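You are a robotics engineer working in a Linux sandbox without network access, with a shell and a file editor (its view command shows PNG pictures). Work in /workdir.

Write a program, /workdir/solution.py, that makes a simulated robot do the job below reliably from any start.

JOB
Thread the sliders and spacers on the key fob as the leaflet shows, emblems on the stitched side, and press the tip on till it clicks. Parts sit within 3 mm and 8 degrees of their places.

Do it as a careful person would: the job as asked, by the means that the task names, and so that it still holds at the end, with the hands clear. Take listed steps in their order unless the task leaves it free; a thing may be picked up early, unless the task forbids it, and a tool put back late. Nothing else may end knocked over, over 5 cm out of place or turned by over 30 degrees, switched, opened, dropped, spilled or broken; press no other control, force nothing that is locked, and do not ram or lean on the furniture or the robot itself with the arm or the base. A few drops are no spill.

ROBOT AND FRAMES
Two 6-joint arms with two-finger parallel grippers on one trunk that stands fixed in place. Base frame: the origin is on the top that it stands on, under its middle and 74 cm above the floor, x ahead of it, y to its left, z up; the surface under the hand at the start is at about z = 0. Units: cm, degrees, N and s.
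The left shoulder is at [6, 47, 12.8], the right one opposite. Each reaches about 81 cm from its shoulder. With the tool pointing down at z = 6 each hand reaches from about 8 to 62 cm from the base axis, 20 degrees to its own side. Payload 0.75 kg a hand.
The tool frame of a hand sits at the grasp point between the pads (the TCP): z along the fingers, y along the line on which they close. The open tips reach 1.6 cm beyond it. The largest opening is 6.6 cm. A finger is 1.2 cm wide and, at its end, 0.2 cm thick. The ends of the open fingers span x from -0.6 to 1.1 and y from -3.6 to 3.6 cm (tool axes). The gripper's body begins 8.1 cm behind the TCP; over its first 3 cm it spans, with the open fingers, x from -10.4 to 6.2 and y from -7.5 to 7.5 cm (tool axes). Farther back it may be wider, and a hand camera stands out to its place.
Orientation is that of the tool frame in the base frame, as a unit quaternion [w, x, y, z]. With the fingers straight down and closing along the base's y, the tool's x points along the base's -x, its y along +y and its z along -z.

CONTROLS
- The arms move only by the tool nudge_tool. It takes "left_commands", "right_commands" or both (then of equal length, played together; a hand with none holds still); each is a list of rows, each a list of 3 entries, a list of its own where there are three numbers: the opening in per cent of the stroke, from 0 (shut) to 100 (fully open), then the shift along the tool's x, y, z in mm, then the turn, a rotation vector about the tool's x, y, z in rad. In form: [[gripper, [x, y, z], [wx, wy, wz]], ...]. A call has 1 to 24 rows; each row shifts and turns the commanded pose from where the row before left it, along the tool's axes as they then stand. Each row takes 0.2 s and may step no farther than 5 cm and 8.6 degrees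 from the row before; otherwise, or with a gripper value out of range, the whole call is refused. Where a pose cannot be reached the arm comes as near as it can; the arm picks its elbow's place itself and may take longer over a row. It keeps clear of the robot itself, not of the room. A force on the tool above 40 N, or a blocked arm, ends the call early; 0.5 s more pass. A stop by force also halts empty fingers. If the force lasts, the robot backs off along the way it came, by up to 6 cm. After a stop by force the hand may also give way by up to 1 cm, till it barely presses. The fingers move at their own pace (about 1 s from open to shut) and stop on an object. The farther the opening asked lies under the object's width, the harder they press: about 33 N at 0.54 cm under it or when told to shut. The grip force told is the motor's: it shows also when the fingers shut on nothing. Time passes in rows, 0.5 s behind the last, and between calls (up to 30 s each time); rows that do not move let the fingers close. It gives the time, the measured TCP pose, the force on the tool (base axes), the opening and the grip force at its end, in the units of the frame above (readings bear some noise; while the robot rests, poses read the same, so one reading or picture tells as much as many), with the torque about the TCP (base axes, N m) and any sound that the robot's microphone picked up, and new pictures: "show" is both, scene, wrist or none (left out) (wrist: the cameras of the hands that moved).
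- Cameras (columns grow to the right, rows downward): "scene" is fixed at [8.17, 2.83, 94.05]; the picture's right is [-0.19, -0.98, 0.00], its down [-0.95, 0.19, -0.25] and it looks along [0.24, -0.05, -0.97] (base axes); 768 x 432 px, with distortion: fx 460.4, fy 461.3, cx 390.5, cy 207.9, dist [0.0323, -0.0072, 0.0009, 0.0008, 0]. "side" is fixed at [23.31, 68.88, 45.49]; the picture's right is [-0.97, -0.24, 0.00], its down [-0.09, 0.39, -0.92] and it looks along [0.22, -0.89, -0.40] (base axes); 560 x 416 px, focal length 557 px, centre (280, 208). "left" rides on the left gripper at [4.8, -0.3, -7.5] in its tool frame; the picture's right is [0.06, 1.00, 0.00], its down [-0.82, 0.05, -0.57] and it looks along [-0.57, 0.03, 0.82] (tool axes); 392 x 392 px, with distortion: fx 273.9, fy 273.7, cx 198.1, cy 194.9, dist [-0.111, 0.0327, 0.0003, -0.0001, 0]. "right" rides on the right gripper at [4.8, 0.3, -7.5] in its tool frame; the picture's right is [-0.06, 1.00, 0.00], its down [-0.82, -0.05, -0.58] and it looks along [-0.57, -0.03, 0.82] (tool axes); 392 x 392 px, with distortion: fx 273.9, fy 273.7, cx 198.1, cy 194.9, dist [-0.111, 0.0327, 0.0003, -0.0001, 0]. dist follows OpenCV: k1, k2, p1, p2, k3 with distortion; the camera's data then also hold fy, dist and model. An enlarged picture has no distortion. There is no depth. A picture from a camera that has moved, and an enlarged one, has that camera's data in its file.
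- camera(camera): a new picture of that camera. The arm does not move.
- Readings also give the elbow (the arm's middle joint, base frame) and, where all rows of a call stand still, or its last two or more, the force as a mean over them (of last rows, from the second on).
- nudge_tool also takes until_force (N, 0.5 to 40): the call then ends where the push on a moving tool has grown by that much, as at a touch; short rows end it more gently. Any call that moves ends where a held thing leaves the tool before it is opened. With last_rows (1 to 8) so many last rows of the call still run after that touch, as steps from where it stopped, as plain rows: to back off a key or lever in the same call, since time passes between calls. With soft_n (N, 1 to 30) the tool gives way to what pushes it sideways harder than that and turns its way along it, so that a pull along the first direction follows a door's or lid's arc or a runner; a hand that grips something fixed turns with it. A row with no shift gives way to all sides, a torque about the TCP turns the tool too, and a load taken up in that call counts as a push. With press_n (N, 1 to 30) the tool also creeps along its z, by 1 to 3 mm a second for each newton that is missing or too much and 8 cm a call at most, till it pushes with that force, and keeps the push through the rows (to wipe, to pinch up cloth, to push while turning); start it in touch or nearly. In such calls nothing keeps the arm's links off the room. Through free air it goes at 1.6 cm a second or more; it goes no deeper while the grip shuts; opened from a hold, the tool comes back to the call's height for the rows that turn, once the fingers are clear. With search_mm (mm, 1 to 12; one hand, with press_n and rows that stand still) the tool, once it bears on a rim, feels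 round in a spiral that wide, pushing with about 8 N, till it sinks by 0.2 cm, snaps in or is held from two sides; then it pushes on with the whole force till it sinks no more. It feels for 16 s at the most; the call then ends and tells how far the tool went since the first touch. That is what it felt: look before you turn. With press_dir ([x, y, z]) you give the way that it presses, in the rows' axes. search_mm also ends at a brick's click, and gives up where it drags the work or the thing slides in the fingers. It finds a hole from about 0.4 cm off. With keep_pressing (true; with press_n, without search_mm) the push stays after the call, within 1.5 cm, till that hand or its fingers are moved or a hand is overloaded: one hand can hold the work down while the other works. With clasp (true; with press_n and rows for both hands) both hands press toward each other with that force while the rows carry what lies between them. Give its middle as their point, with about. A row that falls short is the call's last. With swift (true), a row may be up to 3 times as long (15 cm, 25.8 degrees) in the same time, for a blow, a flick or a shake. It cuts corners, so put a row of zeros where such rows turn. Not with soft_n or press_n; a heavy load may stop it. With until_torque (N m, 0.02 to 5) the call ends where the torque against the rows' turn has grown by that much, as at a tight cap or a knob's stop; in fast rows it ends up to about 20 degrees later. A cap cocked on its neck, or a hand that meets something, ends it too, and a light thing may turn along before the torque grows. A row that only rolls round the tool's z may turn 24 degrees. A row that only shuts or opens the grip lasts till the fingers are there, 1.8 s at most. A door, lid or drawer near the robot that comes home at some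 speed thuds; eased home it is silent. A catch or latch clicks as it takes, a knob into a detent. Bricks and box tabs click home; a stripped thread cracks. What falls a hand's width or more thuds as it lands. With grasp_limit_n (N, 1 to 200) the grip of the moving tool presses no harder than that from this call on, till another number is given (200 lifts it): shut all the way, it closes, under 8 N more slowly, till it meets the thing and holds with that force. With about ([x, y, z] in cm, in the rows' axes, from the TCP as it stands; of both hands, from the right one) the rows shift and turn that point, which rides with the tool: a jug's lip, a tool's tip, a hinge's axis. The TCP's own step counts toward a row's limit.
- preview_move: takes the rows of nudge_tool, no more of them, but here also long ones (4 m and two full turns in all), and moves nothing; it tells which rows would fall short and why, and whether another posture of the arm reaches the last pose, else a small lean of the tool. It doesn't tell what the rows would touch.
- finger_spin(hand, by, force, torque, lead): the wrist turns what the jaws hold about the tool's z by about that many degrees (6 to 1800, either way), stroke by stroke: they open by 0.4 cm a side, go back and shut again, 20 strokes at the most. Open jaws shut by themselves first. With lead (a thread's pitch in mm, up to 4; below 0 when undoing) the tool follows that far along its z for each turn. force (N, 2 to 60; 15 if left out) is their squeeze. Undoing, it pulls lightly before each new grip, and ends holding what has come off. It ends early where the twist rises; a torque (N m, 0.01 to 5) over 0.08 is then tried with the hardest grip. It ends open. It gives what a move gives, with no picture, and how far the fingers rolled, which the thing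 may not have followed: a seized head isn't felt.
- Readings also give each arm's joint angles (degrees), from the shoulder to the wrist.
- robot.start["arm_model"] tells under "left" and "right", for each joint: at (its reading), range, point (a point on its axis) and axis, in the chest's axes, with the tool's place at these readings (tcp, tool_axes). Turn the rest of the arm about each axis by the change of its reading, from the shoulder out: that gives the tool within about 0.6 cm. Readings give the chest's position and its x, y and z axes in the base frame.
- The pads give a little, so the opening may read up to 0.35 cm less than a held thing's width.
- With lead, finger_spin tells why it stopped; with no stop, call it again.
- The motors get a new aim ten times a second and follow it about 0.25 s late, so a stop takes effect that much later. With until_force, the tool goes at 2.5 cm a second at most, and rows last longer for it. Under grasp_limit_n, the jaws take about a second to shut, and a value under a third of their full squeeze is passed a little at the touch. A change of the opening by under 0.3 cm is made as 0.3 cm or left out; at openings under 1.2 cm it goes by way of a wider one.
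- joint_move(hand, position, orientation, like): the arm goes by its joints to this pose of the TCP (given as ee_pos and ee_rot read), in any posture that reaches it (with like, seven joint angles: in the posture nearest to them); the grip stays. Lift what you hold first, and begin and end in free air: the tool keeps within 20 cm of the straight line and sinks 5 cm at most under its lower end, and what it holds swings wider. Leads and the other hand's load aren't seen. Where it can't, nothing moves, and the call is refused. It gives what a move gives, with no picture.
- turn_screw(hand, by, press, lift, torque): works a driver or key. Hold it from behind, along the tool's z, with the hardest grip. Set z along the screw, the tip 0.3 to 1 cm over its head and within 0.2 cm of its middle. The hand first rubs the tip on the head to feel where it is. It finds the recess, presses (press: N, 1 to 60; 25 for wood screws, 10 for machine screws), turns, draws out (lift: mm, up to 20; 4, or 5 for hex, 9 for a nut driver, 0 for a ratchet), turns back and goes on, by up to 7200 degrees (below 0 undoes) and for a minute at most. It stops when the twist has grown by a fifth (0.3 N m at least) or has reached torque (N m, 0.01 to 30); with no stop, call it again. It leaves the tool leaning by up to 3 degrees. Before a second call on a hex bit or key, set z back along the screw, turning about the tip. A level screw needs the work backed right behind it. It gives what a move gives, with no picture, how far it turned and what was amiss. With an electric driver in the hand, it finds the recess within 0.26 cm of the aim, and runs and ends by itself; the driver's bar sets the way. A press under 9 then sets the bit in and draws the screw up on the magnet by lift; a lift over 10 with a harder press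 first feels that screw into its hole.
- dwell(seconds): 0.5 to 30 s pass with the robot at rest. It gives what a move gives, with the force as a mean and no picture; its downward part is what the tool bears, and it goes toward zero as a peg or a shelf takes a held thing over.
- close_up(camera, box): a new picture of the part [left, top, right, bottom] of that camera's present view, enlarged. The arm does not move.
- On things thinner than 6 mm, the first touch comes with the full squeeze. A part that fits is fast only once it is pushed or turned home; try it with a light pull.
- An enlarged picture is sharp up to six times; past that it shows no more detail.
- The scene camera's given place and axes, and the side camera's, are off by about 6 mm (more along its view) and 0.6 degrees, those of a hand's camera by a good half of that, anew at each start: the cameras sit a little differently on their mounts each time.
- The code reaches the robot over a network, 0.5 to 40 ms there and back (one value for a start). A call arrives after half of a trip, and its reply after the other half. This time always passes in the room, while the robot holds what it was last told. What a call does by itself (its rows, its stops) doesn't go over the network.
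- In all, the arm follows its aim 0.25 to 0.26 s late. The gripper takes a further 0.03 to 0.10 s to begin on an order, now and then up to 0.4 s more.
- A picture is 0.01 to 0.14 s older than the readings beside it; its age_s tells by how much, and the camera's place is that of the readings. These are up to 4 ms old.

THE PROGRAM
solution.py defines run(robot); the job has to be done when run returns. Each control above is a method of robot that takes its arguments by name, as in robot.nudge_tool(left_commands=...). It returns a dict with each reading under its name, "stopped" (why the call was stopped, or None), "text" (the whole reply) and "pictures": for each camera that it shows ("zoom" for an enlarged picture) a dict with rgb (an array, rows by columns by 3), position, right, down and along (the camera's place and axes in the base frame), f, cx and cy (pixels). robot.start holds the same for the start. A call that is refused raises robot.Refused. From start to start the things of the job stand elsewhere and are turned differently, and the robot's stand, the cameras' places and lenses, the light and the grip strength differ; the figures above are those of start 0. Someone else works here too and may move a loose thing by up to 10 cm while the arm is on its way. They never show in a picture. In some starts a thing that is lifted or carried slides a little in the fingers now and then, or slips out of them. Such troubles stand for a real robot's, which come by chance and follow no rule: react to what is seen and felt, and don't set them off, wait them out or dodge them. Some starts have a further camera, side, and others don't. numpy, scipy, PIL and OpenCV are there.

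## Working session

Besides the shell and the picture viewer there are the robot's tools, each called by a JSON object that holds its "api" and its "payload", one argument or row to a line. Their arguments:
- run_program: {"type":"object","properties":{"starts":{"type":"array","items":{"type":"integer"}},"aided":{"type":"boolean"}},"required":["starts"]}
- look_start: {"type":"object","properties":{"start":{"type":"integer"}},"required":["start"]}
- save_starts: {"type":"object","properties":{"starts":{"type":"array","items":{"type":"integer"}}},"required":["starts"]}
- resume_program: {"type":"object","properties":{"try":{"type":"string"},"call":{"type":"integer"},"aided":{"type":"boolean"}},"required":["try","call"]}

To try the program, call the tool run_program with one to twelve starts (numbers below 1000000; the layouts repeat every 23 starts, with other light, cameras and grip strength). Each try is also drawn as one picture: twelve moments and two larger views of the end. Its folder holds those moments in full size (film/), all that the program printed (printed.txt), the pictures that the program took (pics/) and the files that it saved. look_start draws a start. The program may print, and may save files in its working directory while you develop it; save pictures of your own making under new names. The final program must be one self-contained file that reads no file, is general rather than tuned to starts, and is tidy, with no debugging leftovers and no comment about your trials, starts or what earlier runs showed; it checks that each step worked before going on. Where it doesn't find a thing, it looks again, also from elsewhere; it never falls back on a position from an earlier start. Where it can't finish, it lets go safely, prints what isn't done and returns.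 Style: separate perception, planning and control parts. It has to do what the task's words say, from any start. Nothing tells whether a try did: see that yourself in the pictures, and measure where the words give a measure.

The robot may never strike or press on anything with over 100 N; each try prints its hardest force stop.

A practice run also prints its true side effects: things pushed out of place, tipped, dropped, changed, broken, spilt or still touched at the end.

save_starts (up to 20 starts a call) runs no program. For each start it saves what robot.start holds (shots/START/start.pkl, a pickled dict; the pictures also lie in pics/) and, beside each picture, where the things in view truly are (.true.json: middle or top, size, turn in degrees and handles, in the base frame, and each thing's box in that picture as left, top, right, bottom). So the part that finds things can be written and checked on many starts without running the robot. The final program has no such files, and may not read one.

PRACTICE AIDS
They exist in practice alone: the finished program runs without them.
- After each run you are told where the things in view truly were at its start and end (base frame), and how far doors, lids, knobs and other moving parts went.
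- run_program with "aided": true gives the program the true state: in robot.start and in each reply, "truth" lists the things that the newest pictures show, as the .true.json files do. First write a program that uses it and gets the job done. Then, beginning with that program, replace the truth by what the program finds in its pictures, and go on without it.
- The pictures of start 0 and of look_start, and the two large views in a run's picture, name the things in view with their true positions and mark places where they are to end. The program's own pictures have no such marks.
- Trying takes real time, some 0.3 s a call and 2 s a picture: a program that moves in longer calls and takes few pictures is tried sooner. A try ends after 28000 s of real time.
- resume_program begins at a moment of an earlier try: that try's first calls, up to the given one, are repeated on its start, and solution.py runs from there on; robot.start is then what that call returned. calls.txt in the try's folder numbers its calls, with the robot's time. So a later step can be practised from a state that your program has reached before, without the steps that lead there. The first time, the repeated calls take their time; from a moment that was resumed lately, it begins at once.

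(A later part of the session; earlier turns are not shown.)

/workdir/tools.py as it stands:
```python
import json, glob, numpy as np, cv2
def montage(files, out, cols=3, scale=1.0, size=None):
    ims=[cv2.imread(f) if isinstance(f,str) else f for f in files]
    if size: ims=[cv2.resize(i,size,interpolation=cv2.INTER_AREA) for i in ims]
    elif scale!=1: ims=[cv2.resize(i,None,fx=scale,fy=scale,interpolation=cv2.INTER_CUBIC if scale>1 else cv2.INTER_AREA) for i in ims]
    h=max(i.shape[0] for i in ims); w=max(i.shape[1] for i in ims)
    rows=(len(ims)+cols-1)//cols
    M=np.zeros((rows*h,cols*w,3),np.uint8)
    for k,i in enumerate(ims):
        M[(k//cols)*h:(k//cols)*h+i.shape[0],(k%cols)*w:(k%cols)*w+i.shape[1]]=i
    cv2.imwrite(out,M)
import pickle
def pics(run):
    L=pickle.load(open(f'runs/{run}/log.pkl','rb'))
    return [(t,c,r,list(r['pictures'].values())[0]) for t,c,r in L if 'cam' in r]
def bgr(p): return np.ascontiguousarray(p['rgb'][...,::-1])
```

```bash
cd /workdir && cat dev/tail.py dev/show.py dev/lib.py dev/f1.py dev/m1.py; ls runs; du -sh runs; df -h . | tail -1
```

```text
# ---------------- dev logging
import pickle, traceback, time as _time, copy as _copy
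np.set_printoptions(precision=2, suppress=True, linewidth=200)
LOG = dict(moves=[], looks=[], events=[], fits=[])
_T = dict(t=0.0, job=None, calls=0)
def P(*a):
    s = ' '.join(str(x) for x in a); LOG['events'].append((_T['t'], len(LOG['looks']), s))
    with open('events.txt', 'a') as f: f.write(f"[{_T['t']:.0f} L{len(LOG['looks'])} c{_T['calls']}] {s}\n")
class Spy:
    def __init__(s, r): s.r = r; s.start = r.start; s.Refused = r.Refused; s.truth = r.start.get('truth')
    def __getattr__(s, n):
        f = getattr(s.r, n)
        def g(**k):
            r = f(**k); _T['calls'] += 1
            if 'time' in r: _T['t'] = r['time']; s.last = r
            if r.get('truth'): s.truth = r['truth']
            if r.get('stopped'): P('STOPPED', r['stopped'])
            if 'time' in r:
                for l in r['text'].split('\n'):
                    if any(w in l for w in ('click', 'thud', 'sound', 'heard', 'short', 'crack', 'clear')): P('TEXT', l[:200])
            return r
        return g
def _wrap(cls, name, before=None, after=None):
    f = getattr(cls, name) if isinstance(cls, type) else cls[name]
    def g(*a, **k):
        c = before(*a, **k) if before else None
        r = f(*a, **k)
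        if after: after(r, c, *a, **k)
        return r
    if isinstance(cls, type): setattr(cls, name, g)
    else: cls[name] = g
def _tw(t): return f"{t[:3]} {(t[3:]/DEG).round(1)}"
def _send0(s, aims, **k): return s.joints, s.linkage.joints(s.aim), s.sag.copy()
def _send1(r, c, s, aims, **k):
    L = s.robot.last
    LOG['moves'].append(dict(h=s.name, t=_T['t'], q0=c[0], a0=c[1], s0=c[2], path=np.array(aims), q1=s.joints, a1=s.linkage.joints(s.aim), F=L[s.name+'_force'], op=s.opening, ff=L[s.name+'_finger_force'], tag=_T.get('tag')))
_wrap(Arm, 'send', _send0, _send1)
def _settle1(r, n, s, pose, weights=FINE, tries=3):
    if weights is not ROUGH: P('   settle', s.name[0], len(LOG['moves']) - n, 'tries', -s.arm.miss(s.calibration.reading_for(pose)))
_wrap(Hand, 'settle', lambda *a, **k: len(LOG['moves']), _settle1)
def _state(s):
    L = s.robot.last; R = _T['job'].bench.fob[:3, :3].T
    rel = inverse(_T['job'].bench.fob) @ s.pose @ s.held
    return f"part {rel[:3, 3]} F {(R @ L['right_force']).round(0)} left {R @ L['left_ee_pos']} Fl {(R @ L['left_force']).round(0)}"
_wrap(Hand, 'touch_down', None, lambda r, c, s, *a: P('  TOUCH', round(r, 2), _state(s)))
_wrap(Hand, 'slide', None, lambda r, c, s, *a, **k: P('  SLIDE short', round(r[0], 2), 'dz', round(transform(s.arm.reading, PAD)[2] - a[1], 2), _state(s)))
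def _look1(v, c, s, *a, **k):
    LOG['looks'].append(dict(h=s.name, view=View(v.rgb, v.pose, v.focal, v.centre), reading=s.arm.reading, mount=s.mount, op=s.arm.opening, truth=s.robot.truth, bench=_copy.deepcopy(_dump_bench()), draw=[], tag=_T.get('tag'), held=s.held, kind=s.part and s.part.kind.name, other=(_T['job'].other(s).pose, _T['job'].other(s).arm.opening), cal=(s.calibration.state.copy(), s.calibration.spread.copy())))
_wrap(Hand, 'look', None, _look1)
def _dump_bench():
    b = _T['job'].bench
    return dict(board=b.board, leaflet=b.leaflet, fob=b.fob, loose=[(p.kind.name, p.pose, p.evidence, p.doubt) for p in b.loose], threaded=[(p.kind.name, p.pose) for p in b.threaded])
def _note(view, edges, found, covers):
    l = outline(view, edges, found.pose, covers); LOG['looks'][-1]['draw'].append((l.pixels[l.weights > .2], found.share))
def _track1(r, c, view, shape, pose, doubt, covers, *ways):
    _note(view, shape.fine, r, covers); P('   track', round(r.share, 2), 'len', round(r.length, 1), _tw(twist_between(pose, r.pose)))
_wrap(globals(), 'track', None, _track1)
def _ff(r, c, view, op): _note(view, finger_shape(op).fine, r, ()); P('fingers', round(r.share, 2), r.pose[:3, 3])
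_wrap(globals(), 'find_fingers', None, _ff)
def _fa(r, c, view, bench, covers): _note(view, bench.shape().fine, r, covers); P('bench from above', round(r.share, 2), _tw(twist_between(bench.fob, r.pose)))
_wrap(globals(), 'find_bench', None, _fa)
def _sight(r, c, view, bench, spot, reach, kinds, covers, doubt, grey, expected=None):
    if expected is None: return
    for k, s in r.items():
        _note(view, k.model.fine, Fit(s.part.pose, 0, s.share), covers)
        P('   sight', k.name, 'merit', round(s.merit, 1), 'share', round(s.share, 2), _tw(twist_between(expected, k.alike(s.part.pose, expected))), 'reach', round(reach, 1))
_wrap(globals(), 'sight', None, _sight)
_wrap(globals(), 'emblem_evidence', None, lambda r, c, v, k, *a: k.figure is not None and P('   emblem', round(r, 2)))
def _learn1(r, c, s, found, believed, spread):
    P('   learn', s.linkage.hand[0], 'moved hand', _tw(s.error(s.reading) - c), 'thing', _tw(twist_between(believed, r)), 'err', _tw(s.error(s.reading)))
_wrap(Calibration, 'learn', lambda s, *a: s.error(s.reading), _learn1)
def _tag(n):
    def b(s, *a, **k):
        _T['tag'] = n; x = []
        for q in a:
            if isinstance(q, Move): x += [q.part.kind.name, q.grasp.hand, f'{lean_of(q.grasp.pose)/DEG:.0f}>{lean_of(q.release)/DEG:.0f}', q.part.place, q.rest[:3, 3]]
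            if isinstance(q, Grasp): x += [q.hand, f'lean {lean_of(q.pose)/DEG:.0f} open {q.opening:.1f} cost {q.cost:.1f}']
            if isinstance(q, Part): x += [q.kind.name, q.place]
            if isinstance(q, str): x += [q]
        P(n.upper(), *x)
    return b
for _n in ('survey', 'calibrate', 'approach', 'take', 'release', 'lay_out', 'hold_fob', 'free_fob', 'thread', 'park'):
    if _n != 'park': _wrap(Job, _n, _tag(_n))
def _survey1(r, c, s):
    P('  fob', s.bench.fob[:3, 3], round(heading(s.bench.fob[:3, 0]) / DEG, 1), 'board', s.bench.board[:3, 3])
    for p in s.bench.loose: P('  ', p.kind.name, p.place, 'up', p.pose[2, :3].round(1), 'ev', round(p.evidence, 2))
_wrap(Job, 'survey', None, _survey1)
def _lu(r, c, s, hand, *a, **k):
    rel = inverse(s.bench.fob) @ hand.pose @ hand.held
    P('  part in fob frame', _tw(twist_between(np.eye(4), rel)), 'fob z', round(s.bench.fob[2, 3], 2), 'tilt', (s.bench.fob[2, :2] / DEG).round(1), 'F', hand.robot.last[hand.name + '_force'] if hand.name + '_force' in hand.robot.last else '')
_wrap(Job, 'line_up', None, _lu)
_wrap(Hand, 'close', None, lambda r, c, s, w, *a, **k: P('   close', round(w, 2), s.arm.opening, s.robot.last[s.name + '_finger_force']))
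_print = print
def print(*a): P('PRINT', *a); _print(f'[{_T["t"]:.0f}]', *a)
def run(robot):
    robot = Spy(robot); t0 = _time.time()
    job = _T['job'] = Job(robot)
    try: job.run()
    except Exception: P(traceback.format_exc()); print(traceback.format_exc()[-400:])
    print('threaded', len(job.bench.threaded), 'sim', _T['t'], 'cpu', round(_time.process_time()), 'real', round(_time.time() - t0), 'looks', len(LOG['looks']), 'calls', _T['calls'])
    for l in LOG['looks']: v = l['view']; l['view'] = (v.rgb, v.pose, v.focal, v.centre)
    pickle.dump(LOG, open('log.pkl', 'wb'))
import sys,pickle,glob,cv2,numpy as np
sys.path.insert(0,'/workdir'); from tools import montage
def log(run): return pickle.load(open(glob.glob(f'/workdir/runs/{run}*/log.pkl')[0] if '_' not in run else f'/workdir/runs/{run}/log.pkl','rb'))
def pic(l,i,px=392,over=True):
    im=l['view'][0][...,::-1].astype(np.float32)/255; im=np.ascontiguousarray((np.clip(im/np.percentile(im,99.7),0,1)**.75*255).astype(np.uint8))
    k=px/im.shape[0]; im=cv2.resize(im,None,fx=k,fy=k,interpolation=cv2.INTER_CUBIC if k>1 else cv2.INTER_AREA)
    if over:
      for (p,s),c in zip(l['draw'],[(0,255,0),(0,255,255),(255,0,255),(255,255,0)]*3):
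        for q in p[::2]: cv2.circle(im,(int(round((q[0]+.5)*k-.5)),int(round((q[1]+.5)*k-.5))),0 if px<500 else 1,c,-1)
    cv2.putText(im,f"{i} {l['h'][0]} {l['tag']} "+' '.join(f'{s:.2f}' for p,s in l['draw']),(2,12),0,.42,(255,255,0),1); return im
def scatter(series,xr,yr,size=(420,380),title='',diag=False):
    im=np.full((size[1],size[0],3),255,np.uint8)
    f=lambda x,y:(int((x-xr[0])/(xr[1]-xr[0])*size[0]),int((yr[1]-y)/(yr[1]-yr[0])*size[1]))
    def tick(r): s=10**np.floor(np.log10((r[1]-r[0])/4)); s*=(1 if (r[1]-r[0])/s<12 else 2 if (r[1]-r[0])/s<24 else 5); return np.arange(np.ceil(r[0]/s),r[1]/s)*s
    for x in tick(xr): cv2.line(im,f(x,yr[0]),f(x,yr[1]),(150,)*3 if abs(x)<1e-9 else (230,)*3); cv2.putText(im,f'{x:.3g}',(f(x,0)[0],size[1]-3),0,.33,(0,0,0))
    for y in tick(yr): cv2.line(im,f(xr[0],y),f(xr[1],y),(150,)*3 if abs(y)<1e-9 else (230,)*3); cv2.putText(im,f'{y:.3g}',(2,f(0,y)[1]),0,.33,(0,0,0))
    if diag: cv2.line(im,f(xr[0],xr[0]),f(xr[1],xr[1]),(150,)*3)
    for pts,c in series:
        for x,y in pts: cv2.circle(im,f(np.clip(x,*xr),np.clip(y,*yr)),2,c,-1)
    cv2.putText(im,title,(30,14),0,.45,(0,0,0)); cv2.rectangle(im,(0,0),size,(0,0,0)); return im
if __name__=='__main__':
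    L=log(sys.argv[1])['looks']; idx=[]
    for a in sys.argv[2].split(','):
        idx+=list(range(int(a.split('-')[0]),int(a.split('-')[1])+1)) if '-' in a else [int(a)]
    px=int(sys.argv[3]) if len(sys.argv)>3 else 300
    montage([pic(L[i-1],i,px,len(sys.argv)<5) for i in idx if i<=len(L)],'/workdir/v/a.png',max(1,min(len(idx),1300//px)))
import sys,glob; sys.path.insert(0,'/workdir')
import numpy as np
np.set_printoptions(precision=3,suppress=True,linewidth=200)
def load(upto='99'):
    src=''.join(open(f).read() for f in sorted(glob.glob('/workdir/src/[0-9]*.py')) if f.split('/')[-1][:2]<=upto)
    open('/tmp/sol_tmp.py','w').write(src)
    import importlib.util
    sp=importlib.util.spec_from_file_location('sol_tmp','/tmp/sol_tmp.py'); m=importlib.util.module_from_spec(sp); sys.modules['sol_tmp']=m; sp.loader.exec_module(m)
    return {k:v for k,v in m.__dict__.items() if not k.startswith('__')}
def draw(G,view,items,point=None,radius=2.2,px=300,covers=(),text=None):
    import cv2
    if point is None: point=items[0][1][:3,3]
    v=view.around(point,radius,px/2/radius)
    im=v.rgb[...,::-1].astype(np.float32)/255
    im=np.ascontiguousarray((np.clip(im/np.percentile(im,99.5),0,1)**.7*255).astype(np.uint8))
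    for e,T in items:
        l=G['outline'](v,e,T,covers)
        for q,w in zip(l.pixels,l.weights):
            if w>0.2: cv2.circle(im,(int(round(q[0])),int(round(q[1]))),0 if px<260 else 1,(0,255,0) ,-1)
    if text: cv2.putText(im,text,(2,12),0,.42,(255,255,0),1)
    return im
import sys; sys.path.insert(0,'/workdir/dev')
from lib import *; import show,time,cv2
from tools import montage
G=load('30'); globals().update(G)
KINDS={k.name:k for k in LEAFLET_ORDER}
def unpack(l):
    v=View(*l['view']); b=l['bench']
    bench=Bench(b['board'],b['leaflet'],b['fob'],[Part(KINDS[n],p,e,d) for n,p,e,d in b['loose']],[Part(KINDS[n],p) for n,p in b['threaded']])
    hand=v.pose@inverse(l['mount'])
    return v,bench,hand,finger_solids(hand,l['op'])
def over(v,items,covers=(),px=430,text=''):
    l=dict(view=(v.rgb,),h='-',tag=text,draw=[])
    for e,T in items:
        o=outline(v,e,T,covers); l['draw'].append((o.pixels[o.weights>.1],0))
    return show.pic(l,0,px)
def tw(t): return f"{t[:3].round(2)} {(t[3:]/DEG).round(1)}"
if __name__=='__main__':
    ims=[]; fits=[]
    for run,idx in (('009_start1',(3,19,20,21)),('009_start7',(3,16,17))):
        L=show.log(run)['looks']
        for i in idx:
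            v,bench,hand,cov=unpack(L[i-1]); t=time.time()
            if L[i-1]['tag']=='calibrate':
                f=find_bench(v,bench,cov); sh=bench.shape()
            else:
                sh=bench.fob_shape()
                mid=shift(12)
                f=track(v,sh,bench.fob,[1,1,1,.06,.06,.06],cov,(0.3*Y,1.8),(0.4*X,1.2),(0.5*Z,1.0))
            print(run,i,round(f.share,2),round(f.length,1),tw(twist_between(bench.fob,f.pose)),round(time.time()-t,1))
            ims.append(over(v,[(sh.fine,f.pose)],cov,325)); fits.append((v,f.pose,cov))
    montage(ims,'/workdir/v/a.png',4)
    import pickle; pickle.dump([((v.rgb,v.pose,v.focal,v.centre),p) for v,p,c in fits],open('/tmp/fits.pkl','wb'))
from lib import *; import show,pickle
G=load('50'); globals().update(G)
lk={h:Linkage(pickle.load(open('/workdir/shots/1/start.pkl','rb')),h) for h in ('left','right')}
def padof(h,q): return transform(lk[h].pose(q),PAD)
def rest(j,aim,sag):
    g=aim+sag; return g-np.clip(Arm.STICK*(g-j),-Arm.TRAIL,Arm.TRAIL)
def pred(m):
    q=m['q0']
    for a in lk[m['h']].joints(m['path']): q=rest(q,a,m['s0'])
    return q
if __name__=='__main__':
  M=show.log('014_start1')['moves']
  for m in M:
    if 556<m['t']<612 and m['h']=='right':
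        h=m['h']; q=pred(m)
        print(f"{m['t']:.0f} {m['tag'][:6]:6} n{len(m['path']):2} moved",(padof(h,m['q1'])-padof(h,m['q0'])).round(2),'err',(padof(h,m['q1'])-padof(h,q)).round(2),'dq',((m['q1']-q)/DEG).round(2),'F',np.round(m['F']),'z',padof(h,m['q1'])[2].round(2))
002_start0
004_start1
005_start13
005_start15
005_start2
005_start4
006_start1
007_start13
007_start15
007_start17
007_start18
007_start19
007_start2
007_start23
007_start4
007_start5
007_start6
007_start8
007_start9
008_start7
009_start1
009_start7
010_start1
011_start1
012_start1
012_start7
013_start1
013_start3
013_start7
013_start8
014_start1
014_start3
014_start7
014_start8
1018M	runs
/dev/vda        252G  2.5G   79G   4% /
```

View /workdir/start0/pics/000_scene.png

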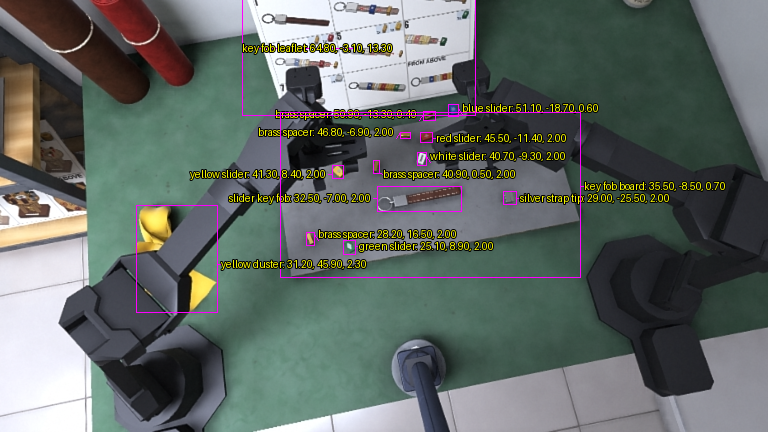

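```bash
cd /workdir && ls runs/014_start1 runs/014_start1/film; grep -n -A60 "THREAD" runs/014_start1/events.txt | head -120
```

```text
runs/014_start1:
calls.txt
events.txt
film
film.png
log.pkl
pics
printed.txt
solution.py

runs/014_start1/film:
00_0s.png
01_51s.png
02_84s.png
03_136s.png
04_193s.png
05_269s.png
06_387s.png
07_539s.png
08_703s.png
09_868s.png
10_1021s.png
11_1142s.png
116:[190 L22 c148] THREAD
117-[195 L23 c152]    track 0.9 len 12.5 [ 0.03 -0.   -0.07] [-1.7 -0.6  0.2]
118-[195 L23 c152]    track 0.68 len 22.4 [ 0.33  2.56 -1.27] [ 0.6  0.2 -0.6]
119-[195 L23 c152]    learn r moved hand [-0.2  -0.66  0.65] [-0.1 -0.5  0.7] thing [ 0.05  0.09 -0.1 ] [0.4 0.1 0.1] err [-0.8   0.12  0.4 ] [-0.9 -1.8  4.1]
120-[195 L23 c152]   part in fob frame [-3.01  0.38  1.94] [0.9 0.1 1.6] fob z 1.89 tilt [0.9 0.3] F [1.2, 1.2, 4.1]
121-[199 L23 c156]    settle r 3 tries [0.34 0.25 0.57]
122-[199 L24 c157]    track 0.89 len 12.3 [-0.02  0.    0.03] [-0.   0.2  0.1]
123-[199 L24 c157]    track 0.69 len 15.1 [ 0.49  1.07 -0.04] [1.7 0.4 0.6]
124-[199 L24 c157]    learn r moved hand [-0.19 -0.37 -0.19] [-0.7 -0.6  0.2] thing [0.24 0.1  0.02] [-0.   0.   0.6] err [-0.98 -0.24  0.18] [-1.7 -2.4  4.2]
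125-[199 L24 c157]   part in fob frame [-2.4   0.23  0.75] [-1.9 -2.2 -2.3] fob z 1.91 tilt [0.8 0.3] F [8.2, 6.1, 15.5]
126-[201 L24 c158]   TOUCH 2.22 part [-2.41  0.12  0.69] F [-7.  2. 28.] left [  7.75 -31.86   3.05] Fl [-1.  0.  5.]
127-[201 L25 c159]    track 0.88 len 12.4 [ 0.  0. -0.] [-0.1 -0.  -0.1]
128-[201 L25 c159]    track 0.83 len 16.9 [-0.28 -1.46  0.74] [-1.2 -0.6 -0.6]
129-[201 L25 c159]    learn r moved hand [ 0.09  0.61 -0.32] [0.2 0.5 0.1] thing [-0.14 -0.14  0.08] [-0.3 -0.1 -0.4] err [-0.88  0.37 -0.15] [-1.5 -1.9  4.2]
130-[201 L25 c159]   part in fob frame [-1.65 -0.02  0.3 ] [-1.3 -3.1 -1.3] fob z 1.99 tilt [0.6 0.2] F [-1.9, -7.2, 27.7]
131-[204 L25 c160]   SLIDE short 0.35 dz 0.01 part [-1.66 -0.14  0.29] F [ 3. -6. 17.] left [  7.97 -31.8    3.03] Fl [0. 1. 3.]
132-[204 L26 c161]    track 0.89 len 12.4 [-0.01 -0.    0.02] [-0.  -0.1 -0. ]
133-[204 L26 c161]    track 0.68 len 17.6 [-0.05  0.86 -0.44] [-1.1 -0.3 -0.3]
134-[204 L26 c161]    learn r moved hand [ 0.03 -0.16  0.12] [1.  0.1 0.1] thing [-0.1   0.    0.05] [-0.5  0.1 -0.3] err [-0.85  0.21 -0.03] [-0.5 -1.7  4.3]
135-[204 L26 c161]   part in fob frame [-1.77 -0.17  0.36] [-1.  -4.5 -1.6] fob z 2.05 tilt [0.1 0.3] F [5.7, 3.0, 16.7]
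136-[207 L26 c162]   SLIDE short 0.9 dz 0.02 part [-0.89 -0.41  0.35] F [-15.   6.  16.] left [  8.17 -31.83   3.13] Fl [1. 0. 3.]
137-[207 L27 c163]    track 0.9 len 12.4 [ 0.03  0.01 -0.05] [0.  0.  0.3]
138-[207 L27 c163]    track 0.75 len 14.3 [0.23 0.07 0.47] [1.  0.4 0.8]
139-[207 L27 c163]    learn r moved hand [-0.07 -0.03 -0.34] [-0.8 -0.1 -0.1] thing [0.18 0.07 0.08] [-0.2 -0.   0.6] err [-0.9   0.21 -0.37] [-1.3 -1.8  4.2]
140-[207 L27 c163]   part in fob frame [-1.09 -0.02 -0.04] [-0.5 -2.1 -2.2] fob z 2.12 tilt [-0.1  0.2] F [-6.5, -15.0, 16.1]
141-[210 L27 c164]   SLIDE short -0.19 dz -0.21 part [-2.38  0.5  -0.06] F [ 9. -7.  4.] left [  7.82 -31.92   3.15] Fl [0. 1. 4.]
142-[211 L28 c166]    track 0.88 len 12.8 [ 0.03  0.   -0.04] [ 0.   0.1 -0.3]
143-[211 L28 c166]    track 0.84 len 20.6 [-0.06 -0.68 -0.03] [ 1.1 -0.1 -0. ]
144-[211 L28 c166]    learn r moved hand [0.02 0.28 0.05] [-0.6 -0.  -0. ] thing [-0.01 -0.17 -0.14] [ 0.6 -0.  -0. ] err [-0.87  0.51 -0.29] [-1.8 -1.7  4.2]
145-[211 L28 c166]   part in fob frame [-2.51  0.63  0.23] [0.3 2.8 1.3] fob z 1.98 tilt [0.5 0.2] F [-6.3, -6.5, 3.0]
146-[215 L28 c170]    settle r 3 tries [ 0.15 -0.13 -0.03]
147-[215 L29 c171]    track 0.88 len 12.6 [ 0.01  0.01 -0.01] [-0.7  0.1 -0.3]
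148-[215 L29 c171]    track 0.81 len 23.0 [-0.   -0.36  0.22] [-1.1 -0.4 -0.3]
149-[215 L29 c171]    learn r moved hand [-0.01  0.09 -0.06] [0.4 0.1 0.1] thing [-0.01 -0.05  0.06] [-0.3 -0.  -0.1] err [-0.88  0.61 -0.34] [-1.3 -1.6  4.3]
150-[215 L29 c171]   part in fob frame [-2.19 -0.05  0.25] [ 0.5 -0.2  0.7] fob z 2.05 tilt [0.2 0.2] F [5.3, 4.1, 1.3]
151-[217 L29 c172]   TOUCH 2.21 part [-2.09 -0.19  0.09] F [-3. -1. 17.] left [  7.93 -31.9    3.08] Fl [-1.  0.  3.]
152-[217 L30 c173]    track 0.86 len 12.5 [-0.05 -0.01  0.09] [ 0.7 -0.2  0.4]
153-[217 L30 c173]    track 0.82 len 20.9 [-0.01 -0.3   0.13] [-2.  -0.4 -0.3]
154-[217 L30 c173]    learn r moved hand [-0.01  0.07  0.02] [1.  0.1 0.1] thing [-0.02 -0.04  0.11] [-0.5 -0.  -0.2] err [-0.89  0.68 -0.31] [-0.2 -1.5  4.3]
155-[217 L30 c173]   part in fob frame [-1.85 -0.09 -0.07] [-0.2 -3.6 -0.1] fob z 2.15 tilt [-0.3  0.2] F [0.9, -2.7, 16.9]
156-[219 L30 c174]   SLIDE short 0.6 dz 0.01 part [-1.83 -0.26 -0.05] F [-5. -0. 13.] left [  7.99 -31.87   3.14] Fl [ 1. -0.  4.]
157-[219 L31 c175]    track 0.89 len 12.3 [-0.02 -0.01  0.04] [-0.5 -0.2 -0.4]
158-[219 L31 c175]    track 0.86 len 18.9 [ 0.04 -0.01  0.03] [ 2.  -0.1  0.4]
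159-[219 L31 c175]    learn r moved hand [-0.01  0.04 -0.07] [-0.6 -0.1 -0.1] thing [ 0.04  0.01 -0.05] [ 0.4 -0.   0.2] err [-0.9   0.72 -0.38] [-0.8 -1.6  4.3]
160-[219 L31 c175]   part in fob frame [-1.78 -0.12 -0.08] [-0.2 -3.  -0.6] fob z 2.11 tilt [0.  0.2] F [0.1, -5.2, 12.7]
161-[223 L31 c176]   SLIDE short 0.68 dz 0.0 part [-0.61 -0.63 -0.08] F [-17.   8.  11.] left [  7.91 -31.92   3.09] Fl [ 1. -0.  5.]
162-[223 L32 c177]    track 0.89 len 12.5 [ 0.07  0.02 -0.11] [-0.2  0.4  0.1]
163-[223 L32 c177]    track 0.66 len 21.1 [-0.07 -0.02 -1.18] [3.1 0.9 0.2]
164-[223 L32 c177]    learn r moved hand [0.04 0.07 0.35] [ 0.2  0.  -0.1] thing [-0.07 -0.1  -0.19] [ 0.7  0.  -0.1] err [-0.83  0.77 -0.02] [-0.6 -1.6  4.2]
165-[223 L32 c177]   part in fob frame [-0.57 -0.58  0.55] [ 0.4 -0.9 -0.3] fob z 1.92 tilt [0.7 0.2] F [-8.3, -16.9, 11.4]
166-[226 L32 c178]   SLIDE short -0.08 dz -0.22 part [-2.22  0.16  0.55] F [ 9. -7. -1.] left [  8.04 -31.92   3.01] Fl [0. 0. 5.]
167-[227 L33 c180]    track 0.88 len 12.5 [-0. -0.  0.] [ 0.2 -0.  -0.1]
168-[227 L33 c180]    track 0.86 len 18.2 [0.13 0.13 0.62] [-0.3 -0.3 -0.2]
169-[227 L33 c180]    learn r moved hand [-0.05 -0.11 -0.33] [-0.3  0.3  0.2] thing [0.08 0.14 0.2 ] [-0.7 -0.   0.1] err [-0.88  0.65 -0.34] [-0.8 -1.2  4.4]
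170-[227 L33 c180]   part in fob frame [-2.53  0.34  0.04] [ 0.3 -0.2  0.1] fob z 2.12 tilt [0.  0.2] F [1.1, 1.3, -4.7]
171-[231 L33 c184]    settle r 3 tries [ 0.02 -0.06 -0.03]
172-[231 L34 c185]    track 0.9 len 12.6 [-0.05 -0.01  0.08] [ 0.7 -0.3  0.4]
173-[231 L34 c185]    track 0.85 len 22.4 [-0.03 -0.07  0.04] [ 0.6 -0.   0.1]
174-[231 L34 c185]    learn r moved hand [ 0.01  0.03 -0.03] [-0.4 -0.  -0.1] thing [-0.01 -0.02 -0.03] [ 0.1 -0.   0. ] err [-0.85  0.68 -0.37] [-1.2 -1.2  4.3]
175-[231 L34 c185]   part in fob frame [-2.12  0.07  0.34] [ 0.4  1.  -1. ] fob z 2.09 tilt [0.2 0.2] F [-4.5, -4.5, -2.1]
176-[233 L34 c186]   TOUCH 2.39 part [-2.26  0.09  0.15] F [ 7. -6. -2.] left [  7.96 -31.94   3.07] Fl [ 0. -0.  5.]
--
250:[314 L45 c250] THREAD
251-[319 L46 c254]    track 0.89 len 12.5 [ 0.03 -0.   -0.14] [-1.  -0.8  0.8]
252-[319 L46 c254]    track 0.66 len 21.7 [-0.01  0.69 -0.77] [1.  0.6 0. ]
253-[319 L46 c254]    learn r moved hand [ 0.   -0.14  0.37] [ 0.1 -0.2 -0. ] thing [-0.01  0.03 -0.07] [ 0.3  0.  -0. ] err [-0.83  0.6   0.15] [-0.6 -1.6  4.1]
254-[319 L46 c254]   part in fob frame [-2.45  0.14  1.62] [ 1.2 -0.7 -0.2] fob z 1.91 tilt [0.6 0.2] F [0.0, 1.5, 3.9]
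255-[323 L46 c258]    settle r 3 tries [0.13 0.08 0.3 ]
256-[323 L47 c259]    track 0.89 len 12.5 [-0.01  0.    0.02] [-0.  -0.   0.1]
257-[323 L47 c259]    track 0.7 len 20.9 [ 0.05  1.25 -0.13] [0.9 0.5 0.1]
258-[323 L47 c259]    learn r moved hand [-0.01 -0.49 -0.13] [ 0.1 -0.3  0. ] thing [0.03 0.17 0.05] [-0.1  0.   0.1] err [-0.84  0.11  0.01] [-0.6 -1.9  4.1]
259-[323 L47 c259]   part in fob frame [-2.76  0.03  0.54] [-1.  -1.5 -0.9] fob z 1.95 tilt [0.5 0.2] F [3.1, 1.3, 12.8]
260-[325 L47 c260]   TOUCH 2.2 part [-2.6  -0.14  0.5 ] F [-5.  2. 20.] left [  7.78 -32.26   2.93] Fl [2. 1. 2.]
261-[325 L48 c261]    track 0.89 len 12.5 [ 0.  0. -0.] [-0.2 -0.   0. ]
262-[325 L48 c261]    track 0.71 len 23.2 [-0.01  0.45 -0.25] [-0.1  0.3 -0.2]
263-[325 L48 c261]    learn r moved hand [ 0.   -0.12  0.07] [ 0.3 -0.1  0.1] thing [-0.02  0.02 -0.01] [-0.   0.  -0.1] err [-0.84 -0.    0.07] [-0.3 -2.   4.1]
264-[325 L48 c261]   part in fob frame [-2.74 -0.04  0.6 ] [-1.2 -2.4 -1. ] fob z 1.95 tilt [0.5 0.3] F [-1.5, -4.9, 19.9]
265-[328 L48 c262]   SLIDE short 0.4 dz -0.0 part [-1.7  -0.28  0.54] F [-11.   6.   6.] left [  7.82 -32.25   2.95] Fl [1. 1. 3.]
266-[328 L49 c263]    track 0.88 len 12.5 [ 0.04  0.01 -0.06] [-0.5  0.3 -0.5]
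267-[328 L49 c263]    track 0.67 len 21.1 [ 0.01 -0.57 -0.4 ] [ 1.6 -0.2  0.2]
268-[328 L49 c263]    learn r moved hand [0.01 0.03 0.11] [ 0.1  0.  -0. ] thing [-0.   -0.04 -0.05] [ 0.2 -0.   0. ] err [-0.82  0.07  0.16] [-0.2 -1.9  4.1]
269-[328 L49 c263]   part in fob frame [-1.7  -0.17  0.76] [-0.6 -0.7 -0.2] fob z 1.9 tilt [0.7 0.3] F [-5.8, -10.8, 6.1]
270-[331 L49 c264]   SLIDE short 0.27 dz 0.03 part [-0.23 -0.35  0.74] F [-10.   5.   5.] left [  7.84 -32.31   2.93] Fl [2. 1. 3.]
271-[331 L50 c265]    track 0.89 len 12.4 [ 0.  0. -0.] [ 0.  -0.  -0.1]
272-[331 L50 c265]    track 0.62 len 19.0 [ 0.23 -0.8  -0.41] [2.3 2.9 0.8]
273-[331 L50 c265]    learn r moved hand [-0.08  0.5   0.2 ] [-1.  -0.3 -0.1] thing [ 0.16 -0.28 -0.26] [1.1 0.1 0.5] err [-0.89  0.6   0.33] [-1.2 -2.2  4. ]
274-[331 L50 c265]   part in fob frame [0.53 0.01 1.17] [-0.9  1.4 -0.5] fob z 1.64 tilt [1.7 0.3] F [-5.1, -9.6, 4.5]
275-[334 L50 c266]   SLIDE short 0.08 dz 0.02 part [ 1.86 -0.19  1.09] F [-12.   8.   7.] left [  7.62 -32.42   2.82] Fl [2. 1. 2.]
276-[334 L51 c267]    track 0.76 len 12.8 [-0.11 -0.03  0.17] [ 1.2 -0.9  0.6]
277-[334 L51 c267]    track 0.6 len 20.4 [ 0.1   0.5  -0.05] [1.  0.8 0.7]
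278-[334 L51 c267]    learn r moved hand [-0.   -0.15 -0.1 ] [-0.2 -0.1 -0.2] thing [0.08 0.14 0.05] [-0.1  0.   0.4] err [-0.88  0.44  0.21] [-1.4 -2.2  3.9]
279-[334 L51 c267]   part in fob frame [ 1.73 -0.02  0.87] [-1.8  0.5 -1.9] fob z 1.69 tilt [1.6 0.3] F [-7.9, -12.1, 6.6]
280-[334 L51 c267] RELEASE
281-[338 L52 c270]    track 0.78 len 49.9 [-0.01 -0.13  0.97] [-1.2  0.2 -0.3]
282-[338 L52 c270]    learn r moved hand [-0.01 -0.01 -0.52] [-0.2 -0.   0.1] thing [-0.01  0.07  0.21] [-0.7 -0.  -0.1] err [-0.86  0.47 -0.36] [-1.5 -2.2  4. ]
283-[338 L52 c270] APPROACH right lean 28 open 3.7 cost 0.0 brass spacer [48.51 -8.43  1.95]
284-[342 L53 c274]    sight brass spacer merit 13.6 share 0.98 [-0.01 -0.14  0.01] [ 0.8 -1.2 -0.5] reach 1.4
285-[342 L53 c274]    learn r moved hand [0.   0.09 0.02] [0. 0. 0.] thing [ 0.   -0.02 -0.  ] [ 0.  -0.  -0.1] err [-0.87  0.73 -0.32] [-1.4 -1.7  3.9]
286-[342 L53 c274] TAKE right lean 28 open 3.7 cost 0.0 brass spacer [48.51 -8.46  1.95]
287-[346 L53 c278]    settle r 3 tries [-0.    0.01 -0.12]
288-[347 L53 c279]    settle r 0 tries [ 0.02  0.02 -0.03]
289-[348 L53 c280]    close 2.3 2.24 32.9
290:[350 L53 c281] THREAD
291-[354 L54 c285]    track 0.94 len 7.9 [ 0.16 -0.02 -0.17] [-2.  -0.3 -0.5]
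292-[354 L54 c285]    track 0.87 len 24.1 [-0.01 -0.14  0.4 ] [-0.2  0.1 -0.2]
293-[354 L54 c285]    learn r moved hand [-0.    0.01 -0.27] [-0.2  0.   0.1] thing [-0.01 -0.    0.05] [-0.2 -0.  -0.1] err [-0.87  0.63 -0.46] [-1.  -1.8  4.1]
294-[354 L54 c285]   part in fob frame [-2.07  0.02  1.12] [ 1.2 -0.7  1.2] fob z 1.95 tilt [0.6 0.3] F [1.1, 2.1, 4.5]
295-[356 L54 c287]    settle r 1 tries [0.06 0.01 0.02]
296-[356 L55 c288]    track 0.92 len 8.1 [-0.   -0.01  0.01] [ 0.2 -0.   0. ]
297-[356 L55 c288]    track 0.72 len 32.1 [-0.    0.14  0.02] [ 0.2 -2.  -0.2]
298-[356 L55 c288]    learn r moved hand [ 0.01 -0.06 -0.02] [-0.1  0.4  0.1] thing [-0.01  0.04  0.01] [-0.  -0.1 -0.1] err [-0.86  0.56 -0.47] [-1.2 -1.4  4.2]
299-[356 L55 c288]   part in fob frame [-1.97  0.05  0.44] [ 0.5 -0.1 -0.2] fob z 1.96 tilt [0.6 0.2] F [0.7, 1.6, 2.1]
300-[358 L55 c289]   TOUCH 2.16 part [-1.99 -0.13 -0.01] F [-1.  0.  7.] left [  7.44 -32.4    2.91] Fl [-0. -0.  2.]
301-[358 L56 c290]    track 0.97 len 8.5 [ 0.01  0.03 -0.02] [1.2 0.  0.6]
302-[358 L56 c290]    track 0.73 len 34.7 [ 0.01 -0.12  0.02] [0.  0.4 0.1]
303-[358 L56 c290]    learn r moved hand [-0.    0.04 -0.  ] [-0.  -0.1 -0. ] thing [ 0.01 -0.03 -0.01] [0.  0.  0.1] err [-0.87  0.6  -0.46] [-1.2 -1.5  4.1]
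304-[358 L56 c290]   part in fob frame [-1.93  0.05  0.03] [-0.4  0.1 -1.3] fob z 1.95 tilt [0.6 0.2] F [0.0, -1.2, 6.7]
305-[361 L56 c291]   SLIDE short 0.05 dz 0.03 part [-1.06 -0.28  0.04] F [-9.  7.  2.] left [  7.39 -32.41   2.92] Fl [ 0. -0.  3.]
306-[361 L57 c292]    track 0.97 len 8.5 [ 0.01 -0.   -0.01] [-0.2  0.1 -0.2]
307-[361 L57 c292]    track 0.81 len 28.8 [-0.04 -0.24  0.12] [-0.2  0.5 -0.1]
```

```bash
cd /workdir && OMP_NUM_THREADS=1 python3 dev/show.py 014_start1 23,24,29,47,52,54,55,57,58 430
```

```text
(no output)
```

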